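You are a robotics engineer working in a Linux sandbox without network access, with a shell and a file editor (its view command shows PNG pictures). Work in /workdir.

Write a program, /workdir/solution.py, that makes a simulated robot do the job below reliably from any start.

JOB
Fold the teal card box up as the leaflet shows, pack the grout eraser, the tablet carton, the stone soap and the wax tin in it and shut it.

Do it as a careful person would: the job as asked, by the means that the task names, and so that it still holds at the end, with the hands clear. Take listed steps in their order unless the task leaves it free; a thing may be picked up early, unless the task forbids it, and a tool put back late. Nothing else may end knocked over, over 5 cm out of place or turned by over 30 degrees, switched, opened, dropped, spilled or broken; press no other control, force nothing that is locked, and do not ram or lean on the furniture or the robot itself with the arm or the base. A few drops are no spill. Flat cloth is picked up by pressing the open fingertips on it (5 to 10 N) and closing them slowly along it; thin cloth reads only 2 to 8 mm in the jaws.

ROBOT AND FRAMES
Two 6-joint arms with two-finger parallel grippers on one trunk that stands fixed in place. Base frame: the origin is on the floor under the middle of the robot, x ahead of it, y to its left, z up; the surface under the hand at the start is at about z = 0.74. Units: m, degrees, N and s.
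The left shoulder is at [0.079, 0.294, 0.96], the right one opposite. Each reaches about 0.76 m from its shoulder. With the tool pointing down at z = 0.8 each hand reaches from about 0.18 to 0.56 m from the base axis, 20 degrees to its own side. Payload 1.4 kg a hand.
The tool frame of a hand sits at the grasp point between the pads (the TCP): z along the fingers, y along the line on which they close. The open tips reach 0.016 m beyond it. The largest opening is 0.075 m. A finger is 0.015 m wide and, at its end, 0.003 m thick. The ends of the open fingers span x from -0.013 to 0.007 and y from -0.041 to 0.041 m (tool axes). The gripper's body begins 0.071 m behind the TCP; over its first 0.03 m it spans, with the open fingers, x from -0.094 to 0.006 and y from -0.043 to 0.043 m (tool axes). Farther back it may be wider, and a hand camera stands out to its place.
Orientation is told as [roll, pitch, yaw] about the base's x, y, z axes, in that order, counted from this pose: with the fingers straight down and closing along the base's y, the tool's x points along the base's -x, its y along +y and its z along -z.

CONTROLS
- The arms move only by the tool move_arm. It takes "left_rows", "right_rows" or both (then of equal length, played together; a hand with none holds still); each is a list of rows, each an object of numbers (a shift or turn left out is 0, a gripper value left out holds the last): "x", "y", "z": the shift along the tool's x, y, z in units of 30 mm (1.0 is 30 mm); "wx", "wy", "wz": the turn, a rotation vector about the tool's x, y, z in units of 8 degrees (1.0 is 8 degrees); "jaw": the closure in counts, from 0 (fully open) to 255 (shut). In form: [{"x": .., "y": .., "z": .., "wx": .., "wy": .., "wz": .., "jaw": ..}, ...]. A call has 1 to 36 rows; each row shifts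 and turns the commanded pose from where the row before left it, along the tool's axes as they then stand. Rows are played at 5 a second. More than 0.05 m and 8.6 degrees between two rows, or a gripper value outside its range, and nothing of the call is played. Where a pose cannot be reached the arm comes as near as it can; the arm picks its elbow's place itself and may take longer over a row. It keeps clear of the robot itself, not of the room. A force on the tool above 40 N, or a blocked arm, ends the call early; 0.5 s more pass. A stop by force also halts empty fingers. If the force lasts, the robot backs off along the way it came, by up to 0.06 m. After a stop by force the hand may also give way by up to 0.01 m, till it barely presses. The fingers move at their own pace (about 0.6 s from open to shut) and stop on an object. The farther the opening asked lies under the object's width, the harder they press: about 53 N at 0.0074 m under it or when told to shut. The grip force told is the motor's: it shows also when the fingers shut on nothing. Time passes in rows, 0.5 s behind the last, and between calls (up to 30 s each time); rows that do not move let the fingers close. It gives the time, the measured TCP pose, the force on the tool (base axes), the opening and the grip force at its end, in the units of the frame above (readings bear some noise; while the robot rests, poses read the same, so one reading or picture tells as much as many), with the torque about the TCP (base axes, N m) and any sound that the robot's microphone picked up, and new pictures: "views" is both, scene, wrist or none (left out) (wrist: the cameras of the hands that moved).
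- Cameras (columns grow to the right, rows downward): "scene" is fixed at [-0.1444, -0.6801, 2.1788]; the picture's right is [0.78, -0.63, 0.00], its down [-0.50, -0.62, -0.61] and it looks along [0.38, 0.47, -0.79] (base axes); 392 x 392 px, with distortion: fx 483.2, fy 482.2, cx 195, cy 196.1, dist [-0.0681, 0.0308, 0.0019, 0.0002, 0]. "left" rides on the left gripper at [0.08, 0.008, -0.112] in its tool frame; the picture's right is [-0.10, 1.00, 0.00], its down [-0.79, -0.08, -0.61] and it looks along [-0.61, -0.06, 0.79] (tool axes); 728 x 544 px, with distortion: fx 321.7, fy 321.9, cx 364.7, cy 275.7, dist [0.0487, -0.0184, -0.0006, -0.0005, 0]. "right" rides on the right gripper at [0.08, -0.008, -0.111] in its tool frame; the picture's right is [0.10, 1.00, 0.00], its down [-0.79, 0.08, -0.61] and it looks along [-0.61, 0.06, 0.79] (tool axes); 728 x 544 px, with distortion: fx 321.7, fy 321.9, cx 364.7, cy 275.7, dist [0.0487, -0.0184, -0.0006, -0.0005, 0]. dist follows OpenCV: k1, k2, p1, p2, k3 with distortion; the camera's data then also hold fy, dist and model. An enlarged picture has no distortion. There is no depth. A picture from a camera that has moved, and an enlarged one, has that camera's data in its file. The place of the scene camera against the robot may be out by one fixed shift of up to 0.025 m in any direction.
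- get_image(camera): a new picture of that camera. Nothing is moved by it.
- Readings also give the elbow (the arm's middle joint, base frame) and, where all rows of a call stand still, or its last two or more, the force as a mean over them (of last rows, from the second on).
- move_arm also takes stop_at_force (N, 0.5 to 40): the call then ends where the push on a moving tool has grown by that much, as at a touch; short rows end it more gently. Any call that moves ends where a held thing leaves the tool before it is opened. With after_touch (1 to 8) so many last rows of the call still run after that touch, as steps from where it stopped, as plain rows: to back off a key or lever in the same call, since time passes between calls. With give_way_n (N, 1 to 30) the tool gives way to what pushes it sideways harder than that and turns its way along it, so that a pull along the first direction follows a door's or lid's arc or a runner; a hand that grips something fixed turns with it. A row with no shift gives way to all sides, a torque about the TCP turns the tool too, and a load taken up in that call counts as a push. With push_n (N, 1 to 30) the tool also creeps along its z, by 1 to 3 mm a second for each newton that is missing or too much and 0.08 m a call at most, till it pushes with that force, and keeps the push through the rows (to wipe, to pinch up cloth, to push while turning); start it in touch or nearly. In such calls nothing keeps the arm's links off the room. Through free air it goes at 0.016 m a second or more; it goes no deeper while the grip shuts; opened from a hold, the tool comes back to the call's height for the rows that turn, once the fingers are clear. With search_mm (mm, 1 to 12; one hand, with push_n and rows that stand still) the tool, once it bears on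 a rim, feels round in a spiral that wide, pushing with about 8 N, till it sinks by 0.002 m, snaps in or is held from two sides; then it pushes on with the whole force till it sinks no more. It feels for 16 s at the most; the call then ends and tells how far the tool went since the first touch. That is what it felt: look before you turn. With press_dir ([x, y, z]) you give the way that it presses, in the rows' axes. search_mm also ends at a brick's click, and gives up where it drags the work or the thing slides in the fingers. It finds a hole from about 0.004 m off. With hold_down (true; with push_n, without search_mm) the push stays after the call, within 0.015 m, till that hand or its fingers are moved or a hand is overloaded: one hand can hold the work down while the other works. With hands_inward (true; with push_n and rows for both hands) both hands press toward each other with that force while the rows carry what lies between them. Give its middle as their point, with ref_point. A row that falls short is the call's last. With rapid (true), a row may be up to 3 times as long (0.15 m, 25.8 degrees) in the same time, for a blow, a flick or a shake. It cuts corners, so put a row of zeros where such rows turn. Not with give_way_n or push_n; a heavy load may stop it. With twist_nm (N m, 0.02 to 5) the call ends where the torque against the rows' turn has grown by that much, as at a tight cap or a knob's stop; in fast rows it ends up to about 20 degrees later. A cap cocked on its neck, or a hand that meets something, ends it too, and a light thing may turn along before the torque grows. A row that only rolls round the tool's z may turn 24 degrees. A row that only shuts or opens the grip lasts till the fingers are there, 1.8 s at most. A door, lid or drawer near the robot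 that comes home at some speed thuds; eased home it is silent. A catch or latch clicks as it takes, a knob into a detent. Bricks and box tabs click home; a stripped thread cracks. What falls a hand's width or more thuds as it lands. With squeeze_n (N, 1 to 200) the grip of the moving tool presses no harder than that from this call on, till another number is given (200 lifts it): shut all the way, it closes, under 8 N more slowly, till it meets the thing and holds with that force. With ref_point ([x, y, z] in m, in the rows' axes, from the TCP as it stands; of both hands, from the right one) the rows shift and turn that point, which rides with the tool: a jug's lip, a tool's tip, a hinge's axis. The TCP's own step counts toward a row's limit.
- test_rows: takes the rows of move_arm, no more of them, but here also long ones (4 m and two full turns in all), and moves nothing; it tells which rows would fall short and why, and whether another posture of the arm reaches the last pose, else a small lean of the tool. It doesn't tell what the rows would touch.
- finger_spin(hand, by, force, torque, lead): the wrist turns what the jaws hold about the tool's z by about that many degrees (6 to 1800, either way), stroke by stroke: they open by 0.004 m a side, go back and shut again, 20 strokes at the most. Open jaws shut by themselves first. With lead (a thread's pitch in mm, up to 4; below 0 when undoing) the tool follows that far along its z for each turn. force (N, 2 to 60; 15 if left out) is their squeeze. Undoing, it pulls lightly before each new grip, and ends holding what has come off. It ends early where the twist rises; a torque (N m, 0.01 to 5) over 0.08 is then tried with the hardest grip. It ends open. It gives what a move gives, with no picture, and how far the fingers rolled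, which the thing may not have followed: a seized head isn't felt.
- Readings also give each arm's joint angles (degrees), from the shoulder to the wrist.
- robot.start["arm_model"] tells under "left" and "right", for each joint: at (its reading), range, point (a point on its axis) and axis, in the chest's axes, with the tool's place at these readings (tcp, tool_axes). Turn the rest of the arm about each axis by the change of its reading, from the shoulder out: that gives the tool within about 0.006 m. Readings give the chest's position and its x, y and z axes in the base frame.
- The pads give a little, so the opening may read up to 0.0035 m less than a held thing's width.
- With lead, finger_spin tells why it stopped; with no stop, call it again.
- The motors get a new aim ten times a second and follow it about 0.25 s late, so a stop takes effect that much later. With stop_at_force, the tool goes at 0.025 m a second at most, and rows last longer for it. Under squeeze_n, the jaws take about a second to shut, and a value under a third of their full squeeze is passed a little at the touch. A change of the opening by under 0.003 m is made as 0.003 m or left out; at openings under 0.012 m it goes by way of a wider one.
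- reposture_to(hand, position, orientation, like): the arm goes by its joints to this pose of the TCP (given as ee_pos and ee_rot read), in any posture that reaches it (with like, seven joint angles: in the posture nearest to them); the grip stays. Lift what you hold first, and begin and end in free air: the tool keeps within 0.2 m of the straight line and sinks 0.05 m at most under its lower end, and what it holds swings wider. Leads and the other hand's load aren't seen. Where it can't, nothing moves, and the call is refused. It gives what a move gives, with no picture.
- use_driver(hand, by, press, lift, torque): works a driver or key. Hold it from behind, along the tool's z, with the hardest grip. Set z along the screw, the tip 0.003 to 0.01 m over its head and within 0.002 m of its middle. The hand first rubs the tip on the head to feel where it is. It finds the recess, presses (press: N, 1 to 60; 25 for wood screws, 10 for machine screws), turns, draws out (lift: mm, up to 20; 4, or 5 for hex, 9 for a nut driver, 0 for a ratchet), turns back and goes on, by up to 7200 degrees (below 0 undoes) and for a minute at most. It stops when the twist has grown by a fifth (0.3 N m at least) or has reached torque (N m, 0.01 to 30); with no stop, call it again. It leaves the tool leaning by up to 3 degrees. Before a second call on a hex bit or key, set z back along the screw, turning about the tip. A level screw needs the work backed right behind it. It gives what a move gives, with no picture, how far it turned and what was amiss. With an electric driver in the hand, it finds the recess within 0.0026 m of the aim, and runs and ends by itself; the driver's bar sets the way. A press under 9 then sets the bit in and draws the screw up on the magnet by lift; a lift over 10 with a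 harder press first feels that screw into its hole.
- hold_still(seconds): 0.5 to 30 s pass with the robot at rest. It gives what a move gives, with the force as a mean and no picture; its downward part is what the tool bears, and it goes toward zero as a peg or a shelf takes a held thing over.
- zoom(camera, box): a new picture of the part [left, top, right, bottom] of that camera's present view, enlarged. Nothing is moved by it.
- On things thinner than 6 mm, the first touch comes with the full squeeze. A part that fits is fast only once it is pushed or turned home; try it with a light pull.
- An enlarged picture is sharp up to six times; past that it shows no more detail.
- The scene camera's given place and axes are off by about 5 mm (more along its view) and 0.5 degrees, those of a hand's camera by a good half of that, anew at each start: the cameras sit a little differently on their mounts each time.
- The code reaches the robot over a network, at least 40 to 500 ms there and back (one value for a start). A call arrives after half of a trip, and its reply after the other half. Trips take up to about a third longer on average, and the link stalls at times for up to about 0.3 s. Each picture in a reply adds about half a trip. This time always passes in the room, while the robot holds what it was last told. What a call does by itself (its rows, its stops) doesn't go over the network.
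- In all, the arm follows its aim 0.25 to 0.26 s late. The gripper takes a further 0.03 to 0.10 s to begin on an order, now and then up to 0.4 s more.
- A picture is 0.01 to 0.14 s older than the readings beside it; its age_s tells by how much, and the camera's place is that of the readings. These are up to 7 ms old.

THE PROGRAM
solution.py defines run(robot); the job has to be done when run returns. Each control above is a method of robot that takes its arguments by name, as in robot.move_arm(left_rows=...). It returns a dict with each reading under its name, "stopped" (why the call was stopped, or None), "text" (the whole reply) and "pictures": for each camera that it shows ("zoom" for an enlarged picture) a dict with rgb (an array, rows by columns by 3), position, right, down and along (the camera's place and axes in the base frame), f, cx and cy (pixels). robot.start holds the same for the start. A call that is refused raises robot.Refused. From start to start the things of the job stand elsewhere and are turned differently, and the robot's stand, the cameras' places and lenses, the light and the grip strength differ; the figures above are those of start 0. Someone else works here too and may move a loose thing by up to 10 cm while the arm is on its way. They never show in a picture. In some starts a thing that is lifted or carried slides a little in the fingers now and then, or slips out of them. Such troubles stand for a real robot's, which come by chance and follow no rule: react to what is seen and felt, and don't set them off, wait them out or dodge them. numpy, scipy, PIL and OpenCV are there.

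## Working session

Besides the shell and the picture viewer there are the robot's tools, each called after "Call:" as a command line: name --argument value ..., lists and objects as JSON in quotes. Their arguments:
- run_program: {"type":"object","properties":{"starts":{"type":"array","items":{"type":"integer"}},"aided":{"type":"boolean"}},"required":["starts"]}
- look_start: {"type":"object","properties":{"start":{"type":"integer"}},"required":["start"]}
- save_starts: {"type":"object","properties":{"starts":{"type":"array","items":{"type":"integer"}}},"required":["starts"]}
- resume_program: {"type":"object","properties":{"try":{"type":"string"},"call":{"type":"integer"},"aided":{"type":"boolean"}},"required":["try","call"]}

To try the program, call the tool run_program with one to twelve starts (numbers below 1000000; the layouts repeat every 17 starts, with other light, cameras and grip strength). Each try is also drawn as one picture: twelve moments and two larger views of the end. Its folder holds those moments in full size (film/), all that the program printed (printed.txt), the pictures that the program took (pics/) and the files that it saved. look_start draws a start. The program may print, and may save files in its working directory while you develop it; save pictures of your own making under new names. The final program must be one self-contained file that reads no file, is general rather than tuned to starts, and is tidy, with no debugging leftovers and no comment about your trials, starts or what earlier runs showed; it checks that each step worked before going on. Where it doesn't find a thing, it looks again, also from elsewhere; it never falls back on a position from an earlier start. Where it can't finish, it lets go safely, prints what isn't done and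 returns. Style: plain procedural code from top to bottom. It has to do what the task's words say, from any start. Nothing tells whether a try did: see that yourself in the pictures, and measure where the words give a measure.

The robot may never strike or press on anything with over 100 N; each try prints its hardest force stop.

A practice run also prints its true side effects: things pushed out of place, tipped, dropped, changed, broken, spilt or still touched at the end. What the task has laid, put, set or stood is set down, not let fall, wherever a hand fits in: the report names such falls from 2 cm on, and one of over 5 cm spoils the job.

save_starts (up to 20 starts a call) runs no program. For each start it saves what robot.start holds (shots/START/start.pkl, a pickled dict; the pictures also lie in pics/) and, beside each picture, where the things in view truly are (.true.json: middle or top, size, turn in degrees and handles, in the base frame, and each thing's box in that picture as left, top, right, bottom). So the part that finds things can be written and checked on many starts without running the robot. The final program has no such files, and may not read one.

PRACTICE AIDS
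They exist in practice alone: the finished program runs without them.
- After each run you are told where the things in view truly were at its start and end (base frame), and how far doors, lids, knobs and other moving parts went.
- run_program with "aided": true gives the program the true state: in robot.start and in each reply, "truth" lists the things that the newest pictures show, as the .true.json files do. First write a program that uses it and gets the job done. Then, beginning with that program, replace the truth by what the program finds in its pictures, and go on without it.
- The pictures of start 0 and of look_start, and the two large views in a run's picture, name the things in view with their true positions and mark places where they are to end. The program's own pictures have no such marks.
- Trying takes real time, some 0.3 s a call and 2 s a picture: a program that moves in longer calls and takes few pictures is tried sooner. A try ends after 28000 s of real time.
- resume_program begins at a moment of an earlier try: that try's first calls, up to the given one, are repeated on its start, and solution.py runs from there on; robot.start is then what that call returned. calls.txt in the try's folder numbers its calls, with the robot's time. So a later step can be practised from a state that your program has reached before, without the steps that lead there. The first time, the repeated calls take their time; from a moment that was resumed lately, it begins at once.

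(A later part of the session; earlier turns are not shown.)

```bash
cd /workdir; cat src/c_vision.py dev/devlib.py dev/sim.py
```

```text
# ---------------------------------------------------------------- pictures

def camera_pose(picture):
    R = Rotation.from_matrix(np.array([picture[k] for k in ("right", "down", "along")]).T).as_matrix()
    return pose(R, np.array(picture["position"]) * 1000)


def project(picture, points):
    """Pixels of points given in the camera's frame, and whether each is in the picture."""
    depth = np.maximum(points[..., 2], 1.0)
    x, y = points[..., 0] / depth, points[..., 1] / depth
    k1, k2, p1, p2, _ = picture.get("dist", np.zeros(5))
    r = np.minimum(x * x + y * y, 2.6)
    s = 1 + k1 * r + k2 * r * r
    u = picture["f"] * (x * s + 2 * p1 * x * y + p2 * (r + 2 * x * x)) + picture["cx"]
    v = picture.get("fy", picture["f"]) * (y * s + p1 * (r + 2 * y * y) + 2 * p2 * x * y) + picture["cy"]
    rows, columns = picture["rgb"].shape[:2]
    return np.stack([u, v], -1), (depth > 20) & (u > 3) & (v > 3) & (u < columns - 4) & (v < rows - 4)


def sample(image, pixels, order=1):
    return map_coordinates(image, [pixels[..., 1], pixels[..., 0]], order=order, mode="nearest")


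def take_shot(hand):
    """The picture in the last reply, with its colour maps and the arm's joints."""
    picture = world.reply["pictures"][hand]
    rgb = cv2.GaussianBlur(picture["rgb"].astype(np.float32), (0, 0), 0.8)
    colour, light = rgb[..., 1:].mean(-1) - rgb[..., 0], rgb.mean(-1)
    teal = colour / (light + 8)
    dark = cv2.morphologyEx(((teal < 0.3) & (light < 50)).astype(np.uint8), cv2.MORPH_OPEN, np.ones((5, 5)))
    return SimpleNamespace(hand=hand, picture=picture, colour=colour, light=light, teal=teal,
                           hidden=cv2.dilate(dark, np.ones((7, 7))), q=true_joints(hand))


def shot_pose(shot):
    arm = world.arms[shot.hand]
    return chain(arm, shot.q)[0] @ arm.camera


def find_edges(shot, points, outward, along, width):
    """For model edge points in the camera's frame: the card's edge nearest to each across its line."""
    pixels, ok = project(shot.picture, points)
    tangent = project(shot.picture, points + 0.1 * along)[0] - pixels
    normal = tangent[:, ::-1] * (1, -1) / (np.linalg.norm(tangent, axis=1)[:, None] + 1e-9)
    normal *= np.sign(((project(shot.picture, points + 0.1 * outward)[0] - pixels) * normal).sum(1))[:, None]
    offsets = np.arange(-width - 2, width + 2.1, 0.5)
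    line = pixels[:, None] + normal[:, None] * offsets[:, None]
    profile = sample(shot.colour, line) if width < 10 else 150 * np.clip(sample(shot.teal, line), 0.15, 0.5)
    drop, offsets = (profile[:, :-4] - profile[:, 4:]) * (1 - sample(shot.hidden, line, 0)[:, 2:-2]), offsets[2:-2]
    best = (drop * np.exp(-0.35 * (offsets / width) ** 2))[:, 1:-1].argmax(1) + 1
    a, b, c = (drop[np.arange(len(best)), best + k] for k in (-1, 0, 1))
    ok &= (b > 8) & (a > 0) & (c > 0) & (b >= a) & (b >= c)
    shift = offsets[best] + 0.25 * (a - c) / np.minimum(a - 2 * b + c, -1e-6)
    return pixels + normal * shift[:, None], normal, ok


def fit_blank(shot, view):
    """Refine the flat blank's pose in the camera's frame; gives it, its weight matrix and the points that agree."""
    points, outward = blank_rim()
    for width in (45, 30, 20, 12, 6, 4, 3, 3):
        out = outward @ view[:3, :3].T
        found, normal, ok = find_edges(shot, apply(view, points), out, cross(out, view[:3, 2]), width)
        if ok.sum() < 40:
            return view, None, 0

        def misses(x):
            pixels = project(shot.picture, apply(nudge(x) @ view, points[ok]))[0]
            return np.r_[((pixels - found[ok]) * normal[ok]).sum(1), x / (3, 3, 3, 10, 10, 10) * width / 4]

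        fit = least_squares(misses, np.zeros(6), loss="cauchy", f_scale=max(width / 8, 0.4))
        view = nudge(fit.x) @ view
    spread = np.linalg.inv(fit.jac.T @ fit.jac) * 2.0 + np.diag(vec(0.1, 0.1, 0.1, 0.4, 0.4, 0.4) ** 2)
    return view, np.linalg.cholesky(np.linalg.inv(spread)).T, (abs(fit.fun[:-6]) < 1).sum()


def calibrate(sightings):
    """Fit the joints' offsets, the cameras' seats and the blank's place to all sightings of the flat blank."""
    box, prior = world.box, np.r_[ERROR_SPREAD, ERROR_SPREAD, 30, 100, 100]

    def misses(x):
        for hand, errors in zip(HANDS, (x[:17], x[17:34])):
            set_errors(world.arms[hand], USUAL_ERRORS + errors)
        world.box = box @ nudge((0, 0, *x[34:], 0))
        out = []
        for shot, view, weight in sightings:
            error = inverse(shot_pose(shot)) @ world.box @ inverse(view)
            out.append(weight @ np.r_[np.degrees(cv2.Rodrigues(error[:3, :3])[0].ravel()), error[:3, 3]])
        return np.concatenate(out + [x / prior])

    fit = least_squares(misses, np.zeros(37), loss="soft_l1", f_scale=2, x_scale=prior)
    world.errors = fit.x
    return misses(fit.x)[:-37].reshape(-1, 6)


# ---- dev helpers
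import pickle, time, builtins
np.set_printoptions(precision=1,suppress=True,linewidth=220)
SIM=None
def snap(tag='',**k):
    if SIM: SIM.snap(tag,**k)
def log(*a,**k):
    with open('log.txt','a') as f: builtins.print(*a,file=f)
class Wrap:
    def __init__(s,robot,n=0): s._r=robot; s.n=n; s.start=robot.start; s.Refused=robot.Refused; s.t0=time.time()
    def __getattr__(s,name):
        f=getattr(s._r,name)
        def g(**kw):
            r=f(**kw); s.n+=1
            x=[l for l in r.get('text','').split('\n') if l and not l.startswith(('t:','left_','right_','chest','left joints allow','right joints allow','truth','stops so far'))]
            if x and name!='get_image': log('   TEXT',' / '.join(x)[:420])
            for t in r.get('truth',[]): world.truth[t['name'].replace('teal card box ','')]=t|{'n':s.n}
            return r
        return g
SHORT={'left side':'side-','right side':'side+','left front ear':'front ear-','right front ear':'front ear+','left back ear':'back ear-','right back ear':'back ear+','front wall':'front','wall top':'top','inner wall':'inner','back wall':'back','lid':'lid'}
def tname(n):
    if n in SHORT: return SHORT[n]
    if 'wing' in n: return 'wing-' if 'left' in n else 'wing+'
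    return 'flap' if 'flap' in n else n
def tfolds(): return {tname(n):t['now'] for n,t in world.truth.items() if 'now' in t}
def tbox():
    b=world.truth['teal card box']; return pose(turn([0,0,b['yaw']]),[b['centre'][0]*1000,b['centre'][1]*1000,740])
def tstate():
    b=world.truth['teal card box']; d=inverse(world.box)@world.gauge@tbox() if hasattr(world,'gauge') else np.eye(4)
    return f"box{d[:2,3].round()} {turn_of(d[:3,:3])[2]:.0f} z{b['centre'][2]*1000-741:.0f} t{b['tilt']} "+' '.join(f"{tname(n).replace('front ear','fe').replace('back ear','be')}:{t['now']:.0f}{'' if t['n']==world.robot.n else '?'}" for n,t in sorted(world.truth.items()) if 'now' in t and abs(t['now'])>0.5)
def sync(): world.box=world.gauge@tbox()
def dev_begin(robot):
    world.truth={t['name'].replace('teal card box ',''):t|{'n':0} for t in robot.start.get('truth',[])}; begin(Wrap(robot))
def ckpt(name):
    if SIM: SIM.save(name)
    log('CKPT',name,world.robot.n,'t',world.reply['t'],'real',round(time.time()-world.robot.t0))
    pickle.dump({k:v for k,v in vars(world).items() if k!='robot'}|{'n':world.robot.n},open(('/tmp/sim/' if SIM else '')+f'ck_{name}.pkl','wb'))
def restore(robot,f,local=None):
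    if SIM and not local:
        dev_begin(robot); world.box=tbox(); world.gauge=np.eye(4); park('left','right'); return
    if SIM: SIM.load(local)
    d=pickle.load(open(f'/tmp/sim/ck_{local}.pkl' if SIM else '/workdir/runs/'+f,'rb')); world.robot=Wrap(robot,d.pop('n')); vars(world).update(d)
def mv(tag='',_kw={},**plans):
    st=move({{'l':'left','r':'right'}.get(h,h):w if isinstance(w,list) else [w] for h,w in plans.items()},**_kw); s=''
    for h,w in plans.items():
        h={'l':'left','r':'right'}.get(h,h); w=w[-1] if isinstance(w,list) else w; p,R=in_box(h,w.at)
        s+=f"{h[0]} {w.p.round()} e{p-w.p} r{turn_of(R@w.R.T).round()} F{(world.box[:3,:3].T@world.reply[h+'_force']).round()} w{world.reply[h+'_opening']*1000:.0f} ".replace('. ',' ').replace('.]',']')
    log(world.robot.n,tag,' '.join(s.split()),st or '','|',tstate(),'|',SIM.touch(True) if SIM else ''); return st
def pic(*cams):
    for c in cams: world.reply=world.reply|world.robot.get_image(camera=c)
HULL=np.array([[4,0,16],[-7,0,16],[7,66,-60],[7,-66,-60],[-97,66,-60],[-97,-66,-60],[105,20,-115],[105,-20,-115],[90,20,-100],[90,-20,-100],[-75,30,-200],[-75,-30,-200],[0,41,16],[0,-41,16]],float)
def park_q(h): return solve_joints(world.arms[h],pose(tool(-Z,-heading(SIDE[h]*10)),[260,SIDE[h]*400,980]),world.arms[h].zero)[0]
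def park(*hs): play({h:joint_run(h,park_q(h)) for h in hs},rapid=True)
def goto(h,w,**kw):
    a=world.arms[h]; R=world.box[:3,:3]@w.R; q,e=solve_joints(a,pose(R,apply(world.box,w.p)-R@w.at),a.zero,80)
    if e>1: log('GOTO unreachable',h,e)
    return play({h:joint_run(h,q,w.jaw)},rapid=True,**kw)
def dev_calibrate(n=7):
    world.box=tbox(); rng=np.random.default_rng(1); S=[]; world.ks=[]
    for h in HANDS:
        park(OTHER[h]); a=world.arms[h]; Q=[]
        while len(Q)<n:
            R=turn([*rng.uniform(-45,45,2),0])@tool(-Z,-heading(-110+220*len(Q)/(n-1)+rng.uniform(-20,20))); al=R@a.seat[:3,2]
            if al[2]>-0.6: continue
            p=apply(world.box,[rng.uniform(-60,60),rng.uniform(-60,130),0])-al*rng.uniform(200,330)-R@a.seat[:3,3]
            q0=Q[-1] if Q else a.q; q,e=solve_joints(a,pose(R,p),a.zero,60,0.1)
            if e>0.1: continue
            H=np.vstack([apply(chain(a,q0+(q-q0)*s)[0],HULL) for s in np.linspace(0,1,10)[1:]])
            if H[:,2].min()>790 and H[:,0].max()<590 and H[:,0].min()>150: Q.append(q)
        for q in Q:
            play({h:joint_run(h,q,0)+[(q,np.zeros(6),None)]},rapid=True,views='wrist'); s=take_shot(h)
            view,W,k=fit_blank(s,inverse(shot_pose(s))@world.box); world.ks.append(int(k))
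            if k>80: S.append((s,view,W))
    r=calibrate(S); log('cal res',world.ks,r.std(0),abs(r).max(1)); world.gauge=world.box@inverse(tbox()); log('gauge',turn_of(world.gauge[:3,:3]),world.box[:3,3]-tbox()[:3,3])
    log(world.errors[:17]); log(world.errors[17:])
    park('right')
def st(h,tag=''):
    a=world.arms[h]; n=world.robot.n; settle(h); log('settle',h,world.robot.n-n,world.box[:3,:3].T@(apply(tool_pose(h),TIP)-apply(chain(a,a.q)[0],TIP)),np.degrees(a.trim))
def lean(d,a,x): return tool(-Z*np.cos(np.radians(a))-unit(d)*np.sin(np.radians(a)),x)
def rad(o,th): return o*np.cos(np.radians(th))+Z*np.sin(np.radians(th))
def hold(h,p,d,press=16,x=-Y,a=45):
    R=lean(d,a,x); goto(h,way(vec(*p,80),R,jaw=0)); mv('hold',**{h:[way(vec(*p,10),R),way(vec(*p,2.8),R,(0,0,-press),rows=3)]})
def unhold(h,up=70):
    p,R=in_box(h); mv(**{h:[way(p,R,rows=2),way(p+Z*up,R)]})
def gf(h): return f"g{world.reply[h+'_gripper_force']:.0f} o{world.reply[h+'_opening']*1000:.1f}"
"""My own rough model of the robot and the box, for designing moves: python3 dev/sim.py START [x y yaw] [hinge=angle ...]"""
import sys,os,pickle,runpy,json,glob,time,numpy as np,mujoco,cv2
from scipy.spatial.transform import Rotation as Rot
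OUT=os.environ.get('OUT','/tmp/sim'); os.makedirs(OUT,exist_ok=True); os.chdir(OUT); open('log.txt','w')
G=runpy.run_path(os.environ.get('SOL','/workdir/solution.py'))['run'].__globals__; g=type('g',(),G); W=G['world']
P=G['PANELS']; HANDS=G['HANDS']; chain=G['chain']; sag=G['sag']; pose=G['pose']; turn=G['turn']
LONG={'side-':'left side','side+':'right side','front ear-':'left front ear','front ear+':'right front ear','back ear-':'left back ear','back ear+':'right back ear','front':'front wall','top':'wall top','inner':'inner wall','back':'back wall','lid':'lid','flap':'lid flap','wing-':'left lid wing','wing+':'right lid wing'}
LEN={'side':127,'front ear':40,'back ear':40,'front':175,'top':168,'inner':167,'back':173,'lid':165,'flap':154,'wing':110}
f=lambda v,s=1e-3:' '.join(f'{x*s:.6g}' for x in np.ravel(v))
quat=lambda R:f(Rot.from_matrix(R).as_quat()[[3,0,1,2]],1)
def build(st,things,box,err):
    assets=[]; act=[]; eq=[]
    def mesh(n,V,rgba,extra=''):
        assets.append(f'<mesh name="{n}" vertex="{f(V)}"/>'); return f'<geom name="{n}" type="mesh" mesh="{n}" rgba="{rgba}" {extra}/>'
    def bx(n,lo,hi,rgba,extra=''): lo,hi=np.array(lo,float),np.array(hi,float); return f'<geom name="{n}" type="box" pos="{f((lo+hi)/2)}" size="{f((hi-lo)/2)}" rgba="{rgba}" {extra}/>'
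    arms={}; s=''
    for k,h in enumerate(HANDS):
        a=arms[h]=G['make_arm'](st,h); a.seat=np.eye(4); G['set_errors'](a,G['USUAL_ERRORS']+err[k]); prev=np.zeros(3); c=f'contype="{2<<k}" conaffinity="{1|(4>>k)}"'; dark='.25 .25 .28 1' if k==0 else '.35 .25 .25 1'
        for i in range(6):
            kp=G['STIFFNESS'][i]/1000
            s+=f'<body pos="{f(a.points[i]-prev)}" gravcomp="1"><inertial pos="0 0 0" mass="{[.2,.3,1.2,.8,.3,.3][i]}" diaginertia="1e-3 1e-3 1e-3"/><joint name="{h}{i}" axis="{f(a.axes[i],1)}" damping="{[5,5,5,1.2,1.2,1][i]}" armature="{[.03,.03,.03,.005,.005,.005][i]}" frictionloss="{kp*G["FRICTION_LAG"][i]*1.1}" solreffriction="0.004 1" solimpfriction=".99 .99 .001"/>'
            if 0<i<5: s+=f'<geom name="{h[0]}.link{i}" type="capsule" fromto="0 0 0 {f(a.points[i+1]-a.points[i])}" size=".03" rgba=".8 .8 .8 1" {c}/>'
            act.append(f'<position joint="{h}{i}" kp="{kp}"/>'); prev=a.points[i]
        s+=f'<body name="{h}" pos="{f(a.home[:3,3]-prev)}" quat="{quat(a.home[:3,:3])}" gravcomp="1"><inertial pos="-.04 0 -.1" mass=".5" diaginertia="1e-3 1e-3 1e-3"/>'
        s+=bx(h[0]+'.body',(-96,-43,-100),(6,43,-68),dark,c)+bx(h[0]+'.cam',(62,-24,-135),(105,24,-98),dark,c)+bx(h[0]+'.arm',(0,-15,-125),(70,15,-108),dark,c)+f'<geom name="{h[0]}.motor" type="cylinder" fromto="-.0445 0 -.1 -.0445 0 -.15" size=".03" rgba="{dark}" {c}/>'
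        for sg in (1,-1):
            n=h[0]+'.f'+'+-'[sg<0]; sec=lambda z,x0,x1,t:[(x,sg*y,z) for x in (x0,x1) for y in (0,t)]
            s+=f'<body gravcomp="1"><inertial pos="0 0 0" mass=".08" diaginertia="1e-4 1e-4 1e-4"/><joint name="{n}" type="slide" axis="0 {sg} 0" damping="30" armature=".5" frictionloss="1" range="0 .0375"/>'
            s+=mesh(n,sec(16,-7,4,2.2)+sec(-9,-29.5,4,7),dark,c+' friction=".85" priority="1"')+mesh(n+'2',sec(-9,-29.5,4,7)+sec(-54,-70,6,26)+sec(-68,-80,6,26),dark,c+' friction=".6" priority="1"')+'</body>'
        act.append(f'<position joint="{h[0]}.f+" kp="28800" forcerange="-106 106"/>'); eq.append(f'<joint joint1="{h[0]}.f+" joint2="{h[0]}.f-" solref=".004 1" solimp=".999 .999 .001"/>')
        s+='</body>'*7
    def panel(n,org):
        p=P[n]; o=np.zeros(3) if p.point is None else p.point; V=p.outline.copy(); col='.1 .6 .6 1' if n.rstrip('+-') in('floor','front','side','back','lid') else '.15 .75 .55 1'
        if n=='inner': V=V[[4,5,6,7]]
        if n=='floor': V=V*(0.985,0.98)
        area=cv2.contourArea(V.astype('float32')); m=area*0.55e-6*5
        t=f'<body name="{n}" pos="{f(o-org)}" gravcomp="0.8">' if p.parent else f'<body name="floor" pos="{f(box[:3,3])}" quat="{quat(box[:3,:3])}" gravcomp="0.8"><freejoint name="floor"/>'
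        if p.parent: t+=f'<joint name="{n}" axis="{f(p.axis,1)}" stiffness="{LEN[n.rstrip("+-")]*0.047*57.3e-3}" damping=".004" armature="5e-5" range="-30 175"/>'
        t+=mesh(n,[np.r_[v,z]-o for v in V for z in (0,2.8)],col,f'mass="{m}"')
        return t+''.join(panel(c,o) for c in P if P[c].parent==n)+'</body>'
    s+=panel('floor',np.zeros(3))
    for t in things:
        if 'yaw' not in t or 'centre' not in t: continue
        n=t['name']; R=turn([0,0,t['yaw']]); z=np.array(t['size'])*1000; c=np.array(t['centre'])*1000
        if 'tray' in n:
            s+=f'<body name="{n}" pos="{f((c[0],c[1],740))}" quat="{quat(R)}">'+bx('tray',(-85,-110,0),(85,110,4),'.5 .5 .5 1')+''.join(bx(f'tray{i}',lo+(0,),hi+(12,),'.5 .5 .5 1') for i,(lo,hi) in enumerate([((-85,-110),(-82,110)),((82,-110),(85,110)),((-85,-110),(85,-107)),((-85,107),(85,110))]))+'</body>'
        elif 'teal' not in n:
            s+=f'<body name="{n}" pos="{f((c[0],c[1],744.05+z[2]/2))}" quat="{quat(R)}"><freejoint/><geom name="{n}" mass=".04" rgba=".7 .4 .2 1" '+(f'type="cylinder" size="{f(z[1:]/2)}"' if 'tin' in n else f'type="box" size="{f(z/2)}"')+'/></body>'
    x=f'''<mujoco><option timestep=".002" integrator="implicitfast" cone="elliptic" impratio="10" iterations="30" tolerance="1e-6"><flag sleep="disable"/></option><default><geom friction=".5" solref=".004 1" solimp=".98 .998 .0005"/></default><asset>{''.join(assets)}</asset><worldbody>
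    <geom name="table" type="plane" pos="0 0 .74" size="2 2 .1" rgba=".8 .75 .65 1"/>{s}</worldbody><equality>{''.join(eq)}</equality><actuator>{''.join(act)}</actuator></mujoco>'''
    return mujoco.MjModel.from_xml_string(x),arms
class Robot:
    class Refused(Exception): pass
    def __init__(s,n,box=None,folds={},seed=None):
        st=s.st=pickle.load(open(f'/workdir/shots/{n}/start.pkl','rb')); s.things={t['name']:t for p in glob.glob(f'/workdir/shots/{n}/pics/*.true.json') for t in json.load(open(p))['things']}
        b=s.things['teal card box']; box=box or (b['centre'][0]*1000,b['centre'][1]*1000,b['yaw'])
        err=np.zeros((2,17)) if seed is None else np.random.default_rng(seed).normal(size=(2,17))*np.r_[.1,.06,.08,.3,.3,.5,np.zeros(11)]
        s.m,s.arms=build(st,s.things.values(),pose(turn([0,0,box[2]]),(*box[:2],740)),err); m=s.m; d=s.d=mujoco.MjData(m); s.S=S=type(W)()
        s.hq=np.array([m.joint(n).qposadr[0] for n in LONG]); s.k0=m.jnt_stiffness.copy(); S.rest=np.array([folds.get(n,0.) for n in LONG],float); d.qpos[s.hq]=np.radians(S.rest); S.latched=False
        s.jq={h:m.joint(h+'0').qposadr[0]+np.arange(6) for h in HANDS}; s.ja={h:7*k+np.arange(6) for k,h in enumerate(HANDS)}; S.cmd={}; S.q={}; S.jaw={h:75. for h in HANDS}; S.sq={h:53 for h in HANDS}
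        for h in HANDS:
            a=s.arms[h]; q=S.q[h]=np.radians(st[h+'_joint angles'])[[0,1,3,4,5,6]]; d.qpos[s.jq[h]]=d.ctrl[s.ja[h]]=q+sag(a,q)-a.zero; S.cmd[h]=chain(a.told,q)[0]
            d.joint(h[0]+'.f+').qpos=d.joint(h[0]+'.f-').qpos=d.ctrl[s.ja[h][0]+6]=.0375
        s.snd=[]; s.seen={}; s.film=[]; s.run(.3); s.start=s.reply(None)|{k:st[k] for k in('arm_model','chest axes','chest position','pictures')}
    def save(s,n): pickle.dump((s.d.qpos.copy(),s.d.qvel.copy(),s.d.ctrl.copy(),s.d.time,vars(s.S)),open(f'/tmp/sim/state_{n}.pkl','wb'))
    def load(s,n): s.d.qpos[:],s.d.qvel[:],s.d.ctrl[:],s.d.time,v=pickle.load(open(f'/tmp/sim/state_{n}.pkl','rb')); vars(s.S).update(v); s.run(.04)
    def q(s,h): a=s.arms[h]; q=s.d.qpos[s.jq[h]]+a.zero; return q-sag(a,q)
    def wrench(s,h):
        T,p,ax=chain(s.arms[h],s.d.qpos[s.jq[h]]+s.arms[h].zero); J=np.hstack([np.cross(ax,T[:3,3]-p),ax]); tau=-G['STIFFNESS']*(s.d.ctrl[s.ja[h]]-s.d.qpos[s.jq[h]])+np.array([5,5,5,1.2,1.2,1])*1000*s.d.qvel[s.jq[h]]
        return np.r_[np.linalg.lstsq(J[:,:3],tau,rcond=1e-3)[0],0,0,0]
    def run(s,T,goal={}):
        m,d,S=s.m,s.d,s.S; n=max(1,round(T/.02)); c0=d.ctrl.copy()
        for i in range(n):
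            for h in HANDS:
                if h in goal: d.ctrl[s.ja[h]]=c0[s.ja[h]]+(goal[h]-c0[s.ja[h]])*(i+1)/n
                j=s.ja[h][0]+6; d.ctrl[j]+=np.clip((S.jaw[h] if S.jaw[h]>.1 else -8)/2000-d.ctrl[j],-.00125,.00125); m.actuator_forcerange[j,0]=-2*S.sq[h]
            th=np.degrees(d.qpos[s.hq]); e=np.maximum(25,.5*abs(th)); S.rest=np.clip(S.rest,th-e,th+e); S.rest+=np.where(th-S.rest>15,np.maximum(.6*th-S.rest,0),0)*.02/9
            m.qpos_spring[s.hq]=np.radians(S.rest); i_=list(LONG).index('inner'); m.jnt_stiffness[:]=s.k0
            tip=G['apply'](G['panel_poses'](dict(zip(LONG,th)))['inner'],(0,-164.6,1.4))
            if not S.latched and tip[1]<-58.5 and tip[2]<2.5 and th[i_]>45: S.latched=True; s.snd.append('click')
            if S.latched:
                for k in('front','top','inner'): m.jnt_stiffness[m.joint(k).id]=8; m.qpos_spring[m.joint(k).qposadr[0]]=np.pi/2
            mujoco.mj_step(m,d,10)
            for k,v in s.contacts().items(): s.seen[k]=max(v,s.seen.get(k,0))
    def contacts(s):
        o={}; d=s.d; F=d.efc_force; ad=d.contact.efc_address
        for (a,b),e in zip(d.contact.geom,ad):
            if e>=0 and F[e]>0.1: k=(a,b); o[k]=o.get(k,0)+F[e]
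        return o
    def touch(s,ever=False):
        o=s.seen if ever else s.contacts(); N=lambda i:s.m.geom(i).name.replace('front ear','fe').replace('back ear','be'); r=' '.join(f'{N(a)}/{N(b)}:{v:.0f}' for (a,b),v in o.items() if v>.6 and not('table' in N(a) and '.' not in N(b))); s.seen={}; return r
    def reply(s,stop):
        r={'stopped':stop,'text':'\n'.join([stop or '']+s.snd),'t':round(s.d.time,1),'pictures':{}}; s.snd=[]; T=[]
        for h in HANDS:
            q=s.q(h); X=chain(s.arms[h].told,q)[0]; w=s.wrench(h)
            r|={h+'_ee_pos':X[:3,3]/1000,h+'_ee_rot':Rot.from_matrix(X[:3,:3]@np.diag([-1,1,-1])).as_euler('xyz',degrees=True),h+'_joint angles':np.insert(np.degrees(q),2,0),h+'_opening':2*s.d.joint(h[0]+'.f+').qpos[0],h+'_gripper_force':abs(s.d.actuator_force[s.ja[h][0]+6])/2,h+'_force':w[:3],h+'_moment':w[3:]}
        for n,t in s.things.items():
            if n=='teal card box' or 'teal' not in n and 'yaw' in t and 'centre' in t:
                b=s.d.body('floor' if 'teal' in n else n); R=b.xmat.reshape(3,3); T.append(t|{'centre':b.xpos+(0,0,.001*('teal' in n)),'yaw':np.degrees(np.arctan2(R[1,0],R[0,0])),'tilt':round(np.degrees(np.arccos(min(1,R[2,2]))))})
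        r['truth']=T+[{'name':'teal card box '+LONG[n],'now':np.degrees(s.d.qpos[j])} for n,j in zip(LONG,s.hq)]; return r
    def move_arm(s,left_rows=(),right_rows=(),squeeze_n=None,**kw):
        S=s.S; rows={'left':left_rows,'right':right_rows}; stop=None; s.run(.2)
        for i in range(max(map(len,rows.values()))):
            goal={}
            for h,R in rows.items():
                if not R: continue
                r=R[i]; a=s.arms[h]; S.cmd[h]=S.cmd[h]@pose(turn([8*r.get(k,0) for k in('wx','wy','wz')]),[30*r.get(k,0) for k in 'xyz'])
                q,e=G['solve_joints'](a.told,S.cmd[h],S.q[h]); S.q[h]=q; goal[h]=q+sag(a,s.q(h))-a.zero
                if e>3: stop='out of reach'
                if 'jaw' in r: S.jaw[h]=75*(1-r['jaw']/255)
                if squeeze_n: S.sq[h]=min(53,squeeze_n)
            s.run(.2,goal)
            if any(np.linalg.norm(s.wrench(h)[:3])>40 for h in goal): stop='force'
            if stop:
                for h in HANDS: q=S.q[h]=s.q(h); S.cmd[h]=chain(s.arms[h].told,q)[0]; s.d.ctrl[s.ja[h]]=s.d.qpos[s.jq[h]]
                break
        s.run(.5); return s.reply(stop)
    def hold_still(s,seconds): s.run(seconds); return s.reply(None)
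    def get_image(s,camera): return {}
    def view(s,eye=(1,-.8,.7),at=(0,0,30),span=380,size=(400,300)):
        b=s.d.body('floor'); R=turn([0,0,np.degrees(np.arctan2(b.xmat[3],b.xmat[0]))]); z=-R@G['unit'](eye); x=G['unit'](np.cross(z,[0,0,1])); y=np.cross(z,x); o=b.xpos+R@at/1000-z*1.2; w,h=size
        u,v=np.meshgrid(np.arange(w)-w/2,np.arange(h)-h/2); V=z+(u[...,None]*x+v[...,None]*y)*span/1200/w; N=w*h; gid=np.zeros(N,'i4'); dist=np.zeros(N); nr=np.zeros(3*N)
        mujoco.mj_multiRay(s.m,s.d,o,V.ravel(),None,1,-1,gid,dist,nr,N,5.); sh=.55+.45*abs(nr.reshape(-1,3)@G['unit'](-z*.5+x*.4+(0,0,.8)))
        im=(s.m.geom_rgba[gid,:3]*sh[:,None]*255).reshape(h,w,3); e=gid.reshape(h,w); im[1:,1:][(e[1:,1:]!=e[:-1,1:])|(e[1:,1:]!=e[1:,:-1])]*=.6; return im.astype('uint8')
    def snap(s,tag='',**k):
        im=s.view(**k); cv2.putText(im,tag,(4,14),0,.5,(0,0,0),1); s.film.append(im)
    def reel(s):
        F=s.film; c=min(4,len(F)); F=F+[F[0]*0]*(-len(F)%c); cv2.imwrite('/workdir/dev/o.png',np.vstack([np.hstack(F[i:i+c]) for i in range(0,len(F),c)])[...,::-1])
if __name__=='__main__':
    A=sys.argv[2:]; kv=dict((a.split('=')[0].replace('fe','front ear').replace('be','back ear'),float(a.split('=')[1])) for a in A if '=' in a); box=[float(a) for a in A if '=' not in a]; seed=kv.pop('seed',None)
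    r=Robot(int(sys.argv[1]),box,kv,seed and int(seed)); G['SIM']=r; t0=time.time()
    try: G['run'](r)
    finally:
        if r.film: r.reel()
        print(open('log.txt').read(),f'sim {r.d.time:.0f} s real {time.time()-t0:.0f} s')
```

```bash
cd /workdir; cat dev/rs.py dev/g1.py dev/g2.py dev/g3.py dev/h1.py dev/reach.py dev/lay.py dev/m.py dev/mk.sh dev/last.sh dev/dry.py; ls start0/pics runs/032_start6 runs/032_start6/*
```

```text
exec(open('dev/lib0.py').read()); print=_print
np.set_printoptions(precision=1)
for run in ['011','012','013','014']:
    import glob
    L=pickle.load(open(glob.glob(f'runs/{run}*/moves.pkl')[0],'rb'))
    for h,(p,R),r in L:
        if h=='right': print(run,r['t'],(p-r[h+'_ee_pos'])*1000,round(np.linalg.norm(p-r[h+'_ee_pos'])*1000),round(np.linalg.norm(logr(R@rpy(*r[h+'_ee_rot']).T)),1),r[h+'_force'],r['left_force'])
def lean(d,a,x): return tool(-Z*np.cos(np.radians(a))-unit(d)*np.sin(np.radians(a)),x)
def dragto(h,p,yaw):
    sync(); R=tool(-Z,-Y); goto(h,way((0,0,60),R,jaw=75)); mv(**{h:[way((0,0,8),R),way((0,0,2.8),R,(0,0,-20),rows=3)]})
    G=inverse(world.box)@world.gauge@pose(turn(Z*yaw),(*p,740)); d=unit(G[:3,3]*(1,1,0))*9
    mv('drag',**{h:[way(apply(G,(0,0,2.8)),G[:3,:3]@R,d+(0,0,-20),step=12),way(apply(G,(0,0,2.8)),G[:3,:3]@R,rows=2),way(apply(G,(0,0,60)),G[:3,:3]@R)]}); sync(); log(tbox()[:3,3],turn_of(tbox()[:3,:3]))
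def hold(h,p,d,press=16):
    R=lean(d,45,-Y); goto(h,way(vec(*p,60),R,jaw=0)); mv('hold',**{h:[way(vec(*p,10),R),way(vec(*p,2.8),R,(0,0,-press),rows=3)]})
def unhold(h):
    p,R=in_box(h); mv(**{h:[way(p,R,rows=2),way(p+Z*70-R[:,2]*30,R)]})
def rad(o,th): return o*np.cos(np.radians(th))+Z*np.sin(np.radians(th))
def side(s,h,a1):
    o=s*X; H=vec(s*86.5,0,1.4); sync(); hold(OTHER[h],(-s*10,0),-o); R=lean(o,a1,-Y)
    goto(h,way(H+o*52+Z*30,R,jaw=0))
    mv('land',**{h:[way(H+o*52+Z*3,R),way(H+o*52-Z*1,R,(0,0,-4),rows=2)]})
    mv('edge',**{h:[way(H+o*45-Z*1,R,-o*6-Z*2,step=3),way(H+o*45-Z*1,R,-o*6,rows=2)]})
    for ths in ((3,6,10),(15,20,25),(32,39,45),(52,60)):
        mv(str(ths),**{h:[way(H+rad(o,t)*45,R,-rad(o,t)*6+rad(o,t+90)*2) for t in ths]})
    R=lean(o,40,-Y)
    mv('off',**{h:[way(H+rad(o,60)*55,lean(o,a1,-Y),rows=2),way(H+rad(o,25)*56,R),way(H+o*52+Z*3,R)]})
    under(s,h)
def under(s,h):
    o=s*X; H=vec(s*86.5,0,1.4); R=lean(o,45 if s>0 else 40,-Y); name='side'+'+-'[s<0]
    def at(t,f=3): return way(H+rad(o,t)*37-rad(o,t+90)*2.5,lean(o,np.interp(t,(30,150),(45 if s>0 else 40,30)),-Y),rad(o,t+90)*f)
    mv('under',**{h:[way(H+o*38+Z*2,R,step=6)]})
    for top in (90,110,130,150):
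        a=tfolds()[name]
        mv(f'push{top}',**{h:[at(t) for t in np.linspace(max(a-15,8),top,9)]})
        mv('back',**{h:[at(t,0) for t in np.linspace(top,top-65,5)]})
    world.reply=world.robot.hold_still(seconds=6); log(tstate())
    unhold(h); unhold(OTHER[h])
def run(robot):
    restore(robot,'028_start6/ck_a.pkl')
    sync(); hold('left',(-10,0),-X); goto('right',way((150,0,30),lean(X,50,-Y),jaw=0)); mv(r=way((145,0,4),lean(X,50,-Y))); under(1,'right'); ckpt('b'); pic('left','right')
    side(-1,'left',20); ckpt('c')
def roll(h,H,o,th0,ths,tx,r=18,name=''):
    sync(); H=vec(*H,1.4); R=lambda t: tool(-rad(o,t),tx); ax=np.cross(o,Z)
    goto(h,way(H+rad(o,th0)*60+Z*20,R(th0),jaw=26))
    mv('in',**{h:[way(H+rad(o,th0)*52,R(th0)),way(H+rad(o,th0)*r,R(th0),step=10)]})
    mv('shut',**{h:[way(H+rad(o,th0)*r,R(th0),jaw=0,rows=3)]}); log(gf(h)); t0=th0
    for t in ths:
        mv(f'roll{t}',**{h:[way(H+rad(o,u)*r,R(u),-Z*4,moment=ax*200*np.sign(t-t0)*(t>t0)) for u in np.linspace(t0,t,int(abs(t-t0)/7)+2)[1:]]}); t0=t; snap(str(t))
    mv('open',**{h:[way(H+rad(o,t)*r,R(t),jaw=26,rows=3),way(H+rad(o,t)*80,R(t))]})
def pinch(h,hinge,out,L,rhos,press=20,tx=None,sq=14):
    sync(); H=vec(*hinge,0); ax=np.cross(out,Z); R0=tool(-Z,tx); sg=int(np.sign(R0[:,1]@out)); Rr=lambda r: turn(ax*r)@R0; B=finger(sg,75)
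    goto(h,way(H+out*(L+4)+Z*30,Rr(-3),at=B,jaw=75))
    mv(**{h:[way(H+out*(L+4)+Z*5,Rr(-3),at=B),way(H+out*(L+4),Rr(-3),(0,0,-5),at=B,step=3),way(H+out*(L+4-37.5)+Z*1.4,Rr(-2.4),(0,0,-press*0.5),rows=2)]})
    mv('sq',_kw=dict(squeeze_n=sq),**{h:[way(H+out*(L+4-37.5)+Z*1.4,Rr(-2.4),(0,0,-press),rows=2),way(H+out*(L+4-37.5)+Z*1.4,Rr(-2.4),(0,0,-press),jaw=0,rows=3)]}); log(gf(h))
    for rho in rhos:
        w=world.reply[h+'_opening']*1000; a=-(in_box(h,finger(-sg,w))[0]-H)@out
        move({h:[way(H-out*a+Z*2.8,Rr(rho),(0,0,-press),at=finger(-sg,w),rows=2)]}); o=world.reply[h+'_opening']*1000
        log(rho,gf(h),in_box(h,finger(sg,o))[0],in_box(h,finger(-sg,o))[0],(world.box[:3,:3].T@world.reply[h+'_force']).round(),tstate())
        if o<35: break
    mv('open',_kw=dict(squeeze_n=200),**{h:[way(H-out*a+Z*2.8,Rr(rho),(0,0,-8),at=finger(-sg,75),jaw=75,rows=3),way(H-out*a+Z*50,Rr(rho),at=finger(-sg,75))]})
def run(robot):
    restore(robot,'029_start6/ck_b.pkl'); park('right')
    roll('left',(86.5,0),X,52,(90,105,120,90),-Y); ckpt('a')
    goto('left',way((-60,0,120),tool(-Z,-Y)))
    pinch('left',(-86.5,0),-X,45,(2,6,10,15,20,26,32,38,45),tx=-Y); ckpt('b')
def roll(h,H,o,t,tx,wait=0,r=18,name='side+',reps=1):
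    sync(); H=vec(*H,1.4); R=lambda t: tool(-rad(o,t),tx); ax=np.cross(o,Z); th0=max(tfolds()[name],62)
    move({h:[way(H+rad(o,th0)*62,R(th0),jaw=30),way(H+rad(o,th0)*r,R(th0),step=15),way(H+rad(o,th0)*r,R(th0),jaw=0,rows=3)]})
    arc=lambda a,b,**k:[way(H+rad(o,u)*r,R(u),-Z*4,**k) for u in np.linspace(a,b,int(abs(b-a)/7)+2)[1:]]
    mv(f'roll{t}',**{h:arc(th0,t,moment=ax*200)+(arc(t,70)+arc(70,t,moment=ax*200))*(reps-1)})
    t0=time.time()
    for w in wait: world.reply=world.robot.hold_still(seconds=w)
    log('real',time.time()-t0)
    mv('back',**{h:arc(t,t-30)})
    mv('open',**{h:[way(H+rad(o,t-30)*r,R(t-30),jaw=40,rows=2),way(H+rad(o,80)*r,R(80)),way(H+rad(o,80)*70,R(80))]})
    
def run(robot):
    restore(robot,'030_start6/ck_a.pkl')
    roll('left',(86.5,0),X,133,-Y,wait=[30]); ckpt('a')
    roll('left',(86.5,0),X,133,-Y,wait=[30,30]); ckpt('b')
def run(robot):
    restore(robot,'x')
    hold('left',(0,25),Y,x=-X,a=35)
    h='right'; sg=int(np.sign(lean(-Y,0,-X)[:,1]@Y))
    def w(y,z,l,j,fy,fz,**k): return way((0,y,z),lean(-Y,l,-X),(0,fy,fz),at=finger(sg,j),jaw=j,**k)
    goto(h,w(-175,40,45,0,0,0)); V=dict(eye=(1,-.25,.25),at=(0,-60,50),span=300)
    for t,ws in enumerate([[w(-165,6,45,0,0,0),w(-145,8,45,0,0,0)],[w(-136,45,42,0,1.5,2),w(-112,74,38,0,2.5,2)],[w(-75,88,32,0,3.5,0),w(-40,80,26,20,3,-2.5)],[w(-28,62,22,50,1,-5),w(-27,48,20,50,0,-7)],
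        [w(-32,32,15,40,0,-8,rows=2)],[w(-43,22,8,27,0,-6,rows=2)],[w(-53,17,0,16,0,-4,rows=2)],[w(-63,17,0,0,0,-4,rows=3)]]):
        mv(str(t),r=ws); snap(str(t),**V)
import runpy,pickle,numpy as np
G=runpy.run_path('/workdir/solution.py')['run'].__globals__; globals().update({k:v for k,v in G.items() if k[0]!='_'})
class R: start=pickle.load(open('/workdir/shots/6/start.pkl','rb'))
begin(R)
def ok(h,box,ws,margin=3):
    a=world.arms[h]; q=a.zero; Q=[]
    for w in ws:
        Rr=box[:3,:3]@w.R; q,e=solve_joints(a,pose(Rr,apply(box,w.p)-Rr@w.at),q,60,np.radians(margin)); Q.append(np.degrees(q))
        if e>0.5 or not np.radians(22)<q[2]<np.radians(150): return None
    return np.array(Q)
def B(x,y,yaw): return pose(turn(Z*yaw),(x,y,740))
import pickle,numpy as np,cv2,json,glob,sys
sys.path.insert(0,'dev'); from rect import proj
from PIL import Image
ims=[]
for s in range(17):
    st=pickle.load(open(f'shots/{s}/start.pkl','rb')); c=st['pictures']['scene']
    u,v=np.meshgrid(np.arange(600,-500,-4)/1000,np.arange(900,50,-4)/1000); P=np.stack([v,u,0*u+0.74],-1)
    q=proj({k:np.array(x) if k!='model' else x for k,x in c.items()},P).astype(np.float32)
    im=cv2.remap(c['rgb'],q[...,0],q[...,1],1); im=np.clip(im*(150/np.percentile(im,80)),0,255).astype('uint8')
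    px=lambda x,y:(int((600-y*1000)/4),int((900-x*1000)/4))
    for y in(0.3,-0.3): cv2.circle(im,px(0.06,y),120,(255,255,0),1)
    for x in (0.2,0.4,0.6): cv2.drawMarker(im,px(x,0),(255,0,0),0,5)
    T=json.load(open(glob.glob(f'shots/{s}/pics/*scene*.true.json')[0]))['things']
    for t in T:
        if t['name']=='grey goods tray':
            a=np.radians(t['yaw']); R=np.array([[np.cos(a),-np.sin(a)],[np.sin(a),np.cos(a)]]); cv2.polylines(im,[np.array([px(*(t['centre'][:2]+R@(np.array(k)*t['size'][:2]/2))) for k in((1,1),(1,-1),(-1,-1),(-1,1))])],True,(255,0,255),1)
    cv2.putText(im,str(s),(4,16),0,0.6,(255,255,255),2); ims.append(im)
ims+= [ims[0]*0]*3
Image.fromarray(np.vstack([np.hstack(ims[i*5:i*5+5]) for i in range(4)])).save('dev/o.png')
import sys, numpy as np
from PIL import Image
# usage: m.py out cols scale files...
out,cols,sc=sys.argv[1],int(sys.argv[2]),float(sys.argv[3])
ims=[Image.open(f).convert('RGB') for f in sys.argv[4:]]
ims=[i.resize((int(i.width*sc),int(i.height*sc)),Image.LANCZOS) for i in ims]
w=max(i.width for i in ims);h=max(i.height for i in ims)
rows=(len(ims)+cols-1)//cols
M=Image.new('RGB',(w*cols,h*rows))
for k,i in enumerate(ims): M.paste(i,((k%cols)*w,(k//cols)*h))
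M.save(out)
#!/bin/bash
cd /workdir; cat src/[a-y]_*.py dev/devlib.py "$@" > solution.py; python3 -m py_compile solution.py
R=$(ls -d /workdir/runs/* | tail -1); date; echo $R; cat $R/log.txt | cut -c1-${1:-220}
"""kinematic dry run: python3 dev/dry.py [start.pkl]; the robot goes exactly where it is told"""
import sys,pickle,runpy,os,numpy as np
os.makedirs('/tmp/dry',exist_ok=True); os.chdir('/tmp/dry'); open('log.txt','w')
M=runpy.run_path('/workdir/solution.py'); G=M['run'].__globals__; w=G['world']
class R:
    start=None; Refused=Exception
    def move_arm(s,**k):
        r=dict(w.reply); r['stopped']=None; r.pop('truth',None)
        for h in G['HANDS']:
            a=w.arms[h]; q=a.q-G['sag'](a,a.q); T=G['chain'](a.told,q)[0]
            r[h+'_ee_pos']=T[:3,3]/1000; r[h+'_ee_rot']=G['Rotation'].from_matrix(T[:3,:3]@np.diag([-1,1,-1])).as_euler('xyz',degrees=True)
            r[h+'_joint angles']=np.insert(np.degrees(q),2,0); r[h+'_opening']=0.075*(1-a.jaw/255)
            if h+'_rows' in k: print(h[0],np.degrees(q).round().astype(int),end=' ')
        print(); return r
    def __getattr__(s,n): return lambda **k: {k:v for k,v in w.reply.items() if k!='truth'}
M['run'](R())
runs/032_start6/calls.txt
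runs/032_start6/ck_a.pkl
runs/032_start6/ck_b.pkl
runs/032_start6/film.png
runs/032_start6/log.txt
runs/032_start6/printed.txt
runs/032_start6/solution.py

runs/032_start6:
calls.txt
ck_a.pkl
ck_b.pkl
film
film.png
log.txt
printed.txt
solution.py

runs/032_start6/film:
00_129s.png
01_138s.png
02_138s.png
03_169s.png
04_169s.png
05_178s.png
06_178s.png
07_209s.png
08_209s.png
09_240s.png
10_240s.png
11_245s.png

start0/pics:
000_left.json
000_left.png
000_right.json
000_right.png
000_scene.json
000_scene.png
```

View /workdir/start0/pics/000_scene.png

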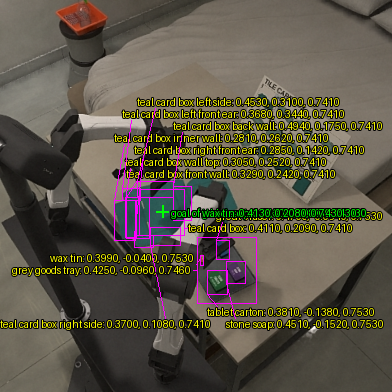

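```bash
cd /workdir; python3 dev/lay.py; cp dev/o.png dev/layouts.png; cat runs/032_start6/log.txt | cut -c1-250; cat runs/032_start6/printed.txt | head -30
```

```text
66 roll133 l [74 0 15] e[ 4.3 2.1 -7.3] r[ 1 -1 -1] F[ 2 -5 4] w2  | box[0. 1.] -2 z0 t0 side+:134
real 94.29941248893738
68 back l [82 0 19] e[-0 1.8 -8.5] r[ 1 -0 -1] F[-1 1 3] w2  | box[-1.  0.] -1 z1 t0 side+:104
69 open l [99 0 70] e[ 1 2.7 -5.7] r[ 1 -0 0] F[0 0 0] w40  | box[-1.  0.] -1 z0 t0 side+:80
CKPT a 69 t 173.1 real 122
71 roll133 l [74 0 15] e[ 4.5 2.7 -7.5] r[ 1 -0 -1] F[ 2 -4 2] w2  | box[-0.  3.] -2 z0 t0 side+:133
real 201.27384209632874
74 back l [82 0 19] e[ 0.1 2.6 -9.2] r[ 1 -0 -1] F[-1 -0 3] w2  | box[-1.  2.] -1 z0 t0 side+:104
75 open l [99 0 70] e[ 0.6 4.1 -4.2] r[ 1 -0 -0] F[-1 -0 -1] w40  | box[-1.  2.] -1 z0 t0 side+:80
CKPT b 75 t 244.6 real 354
```

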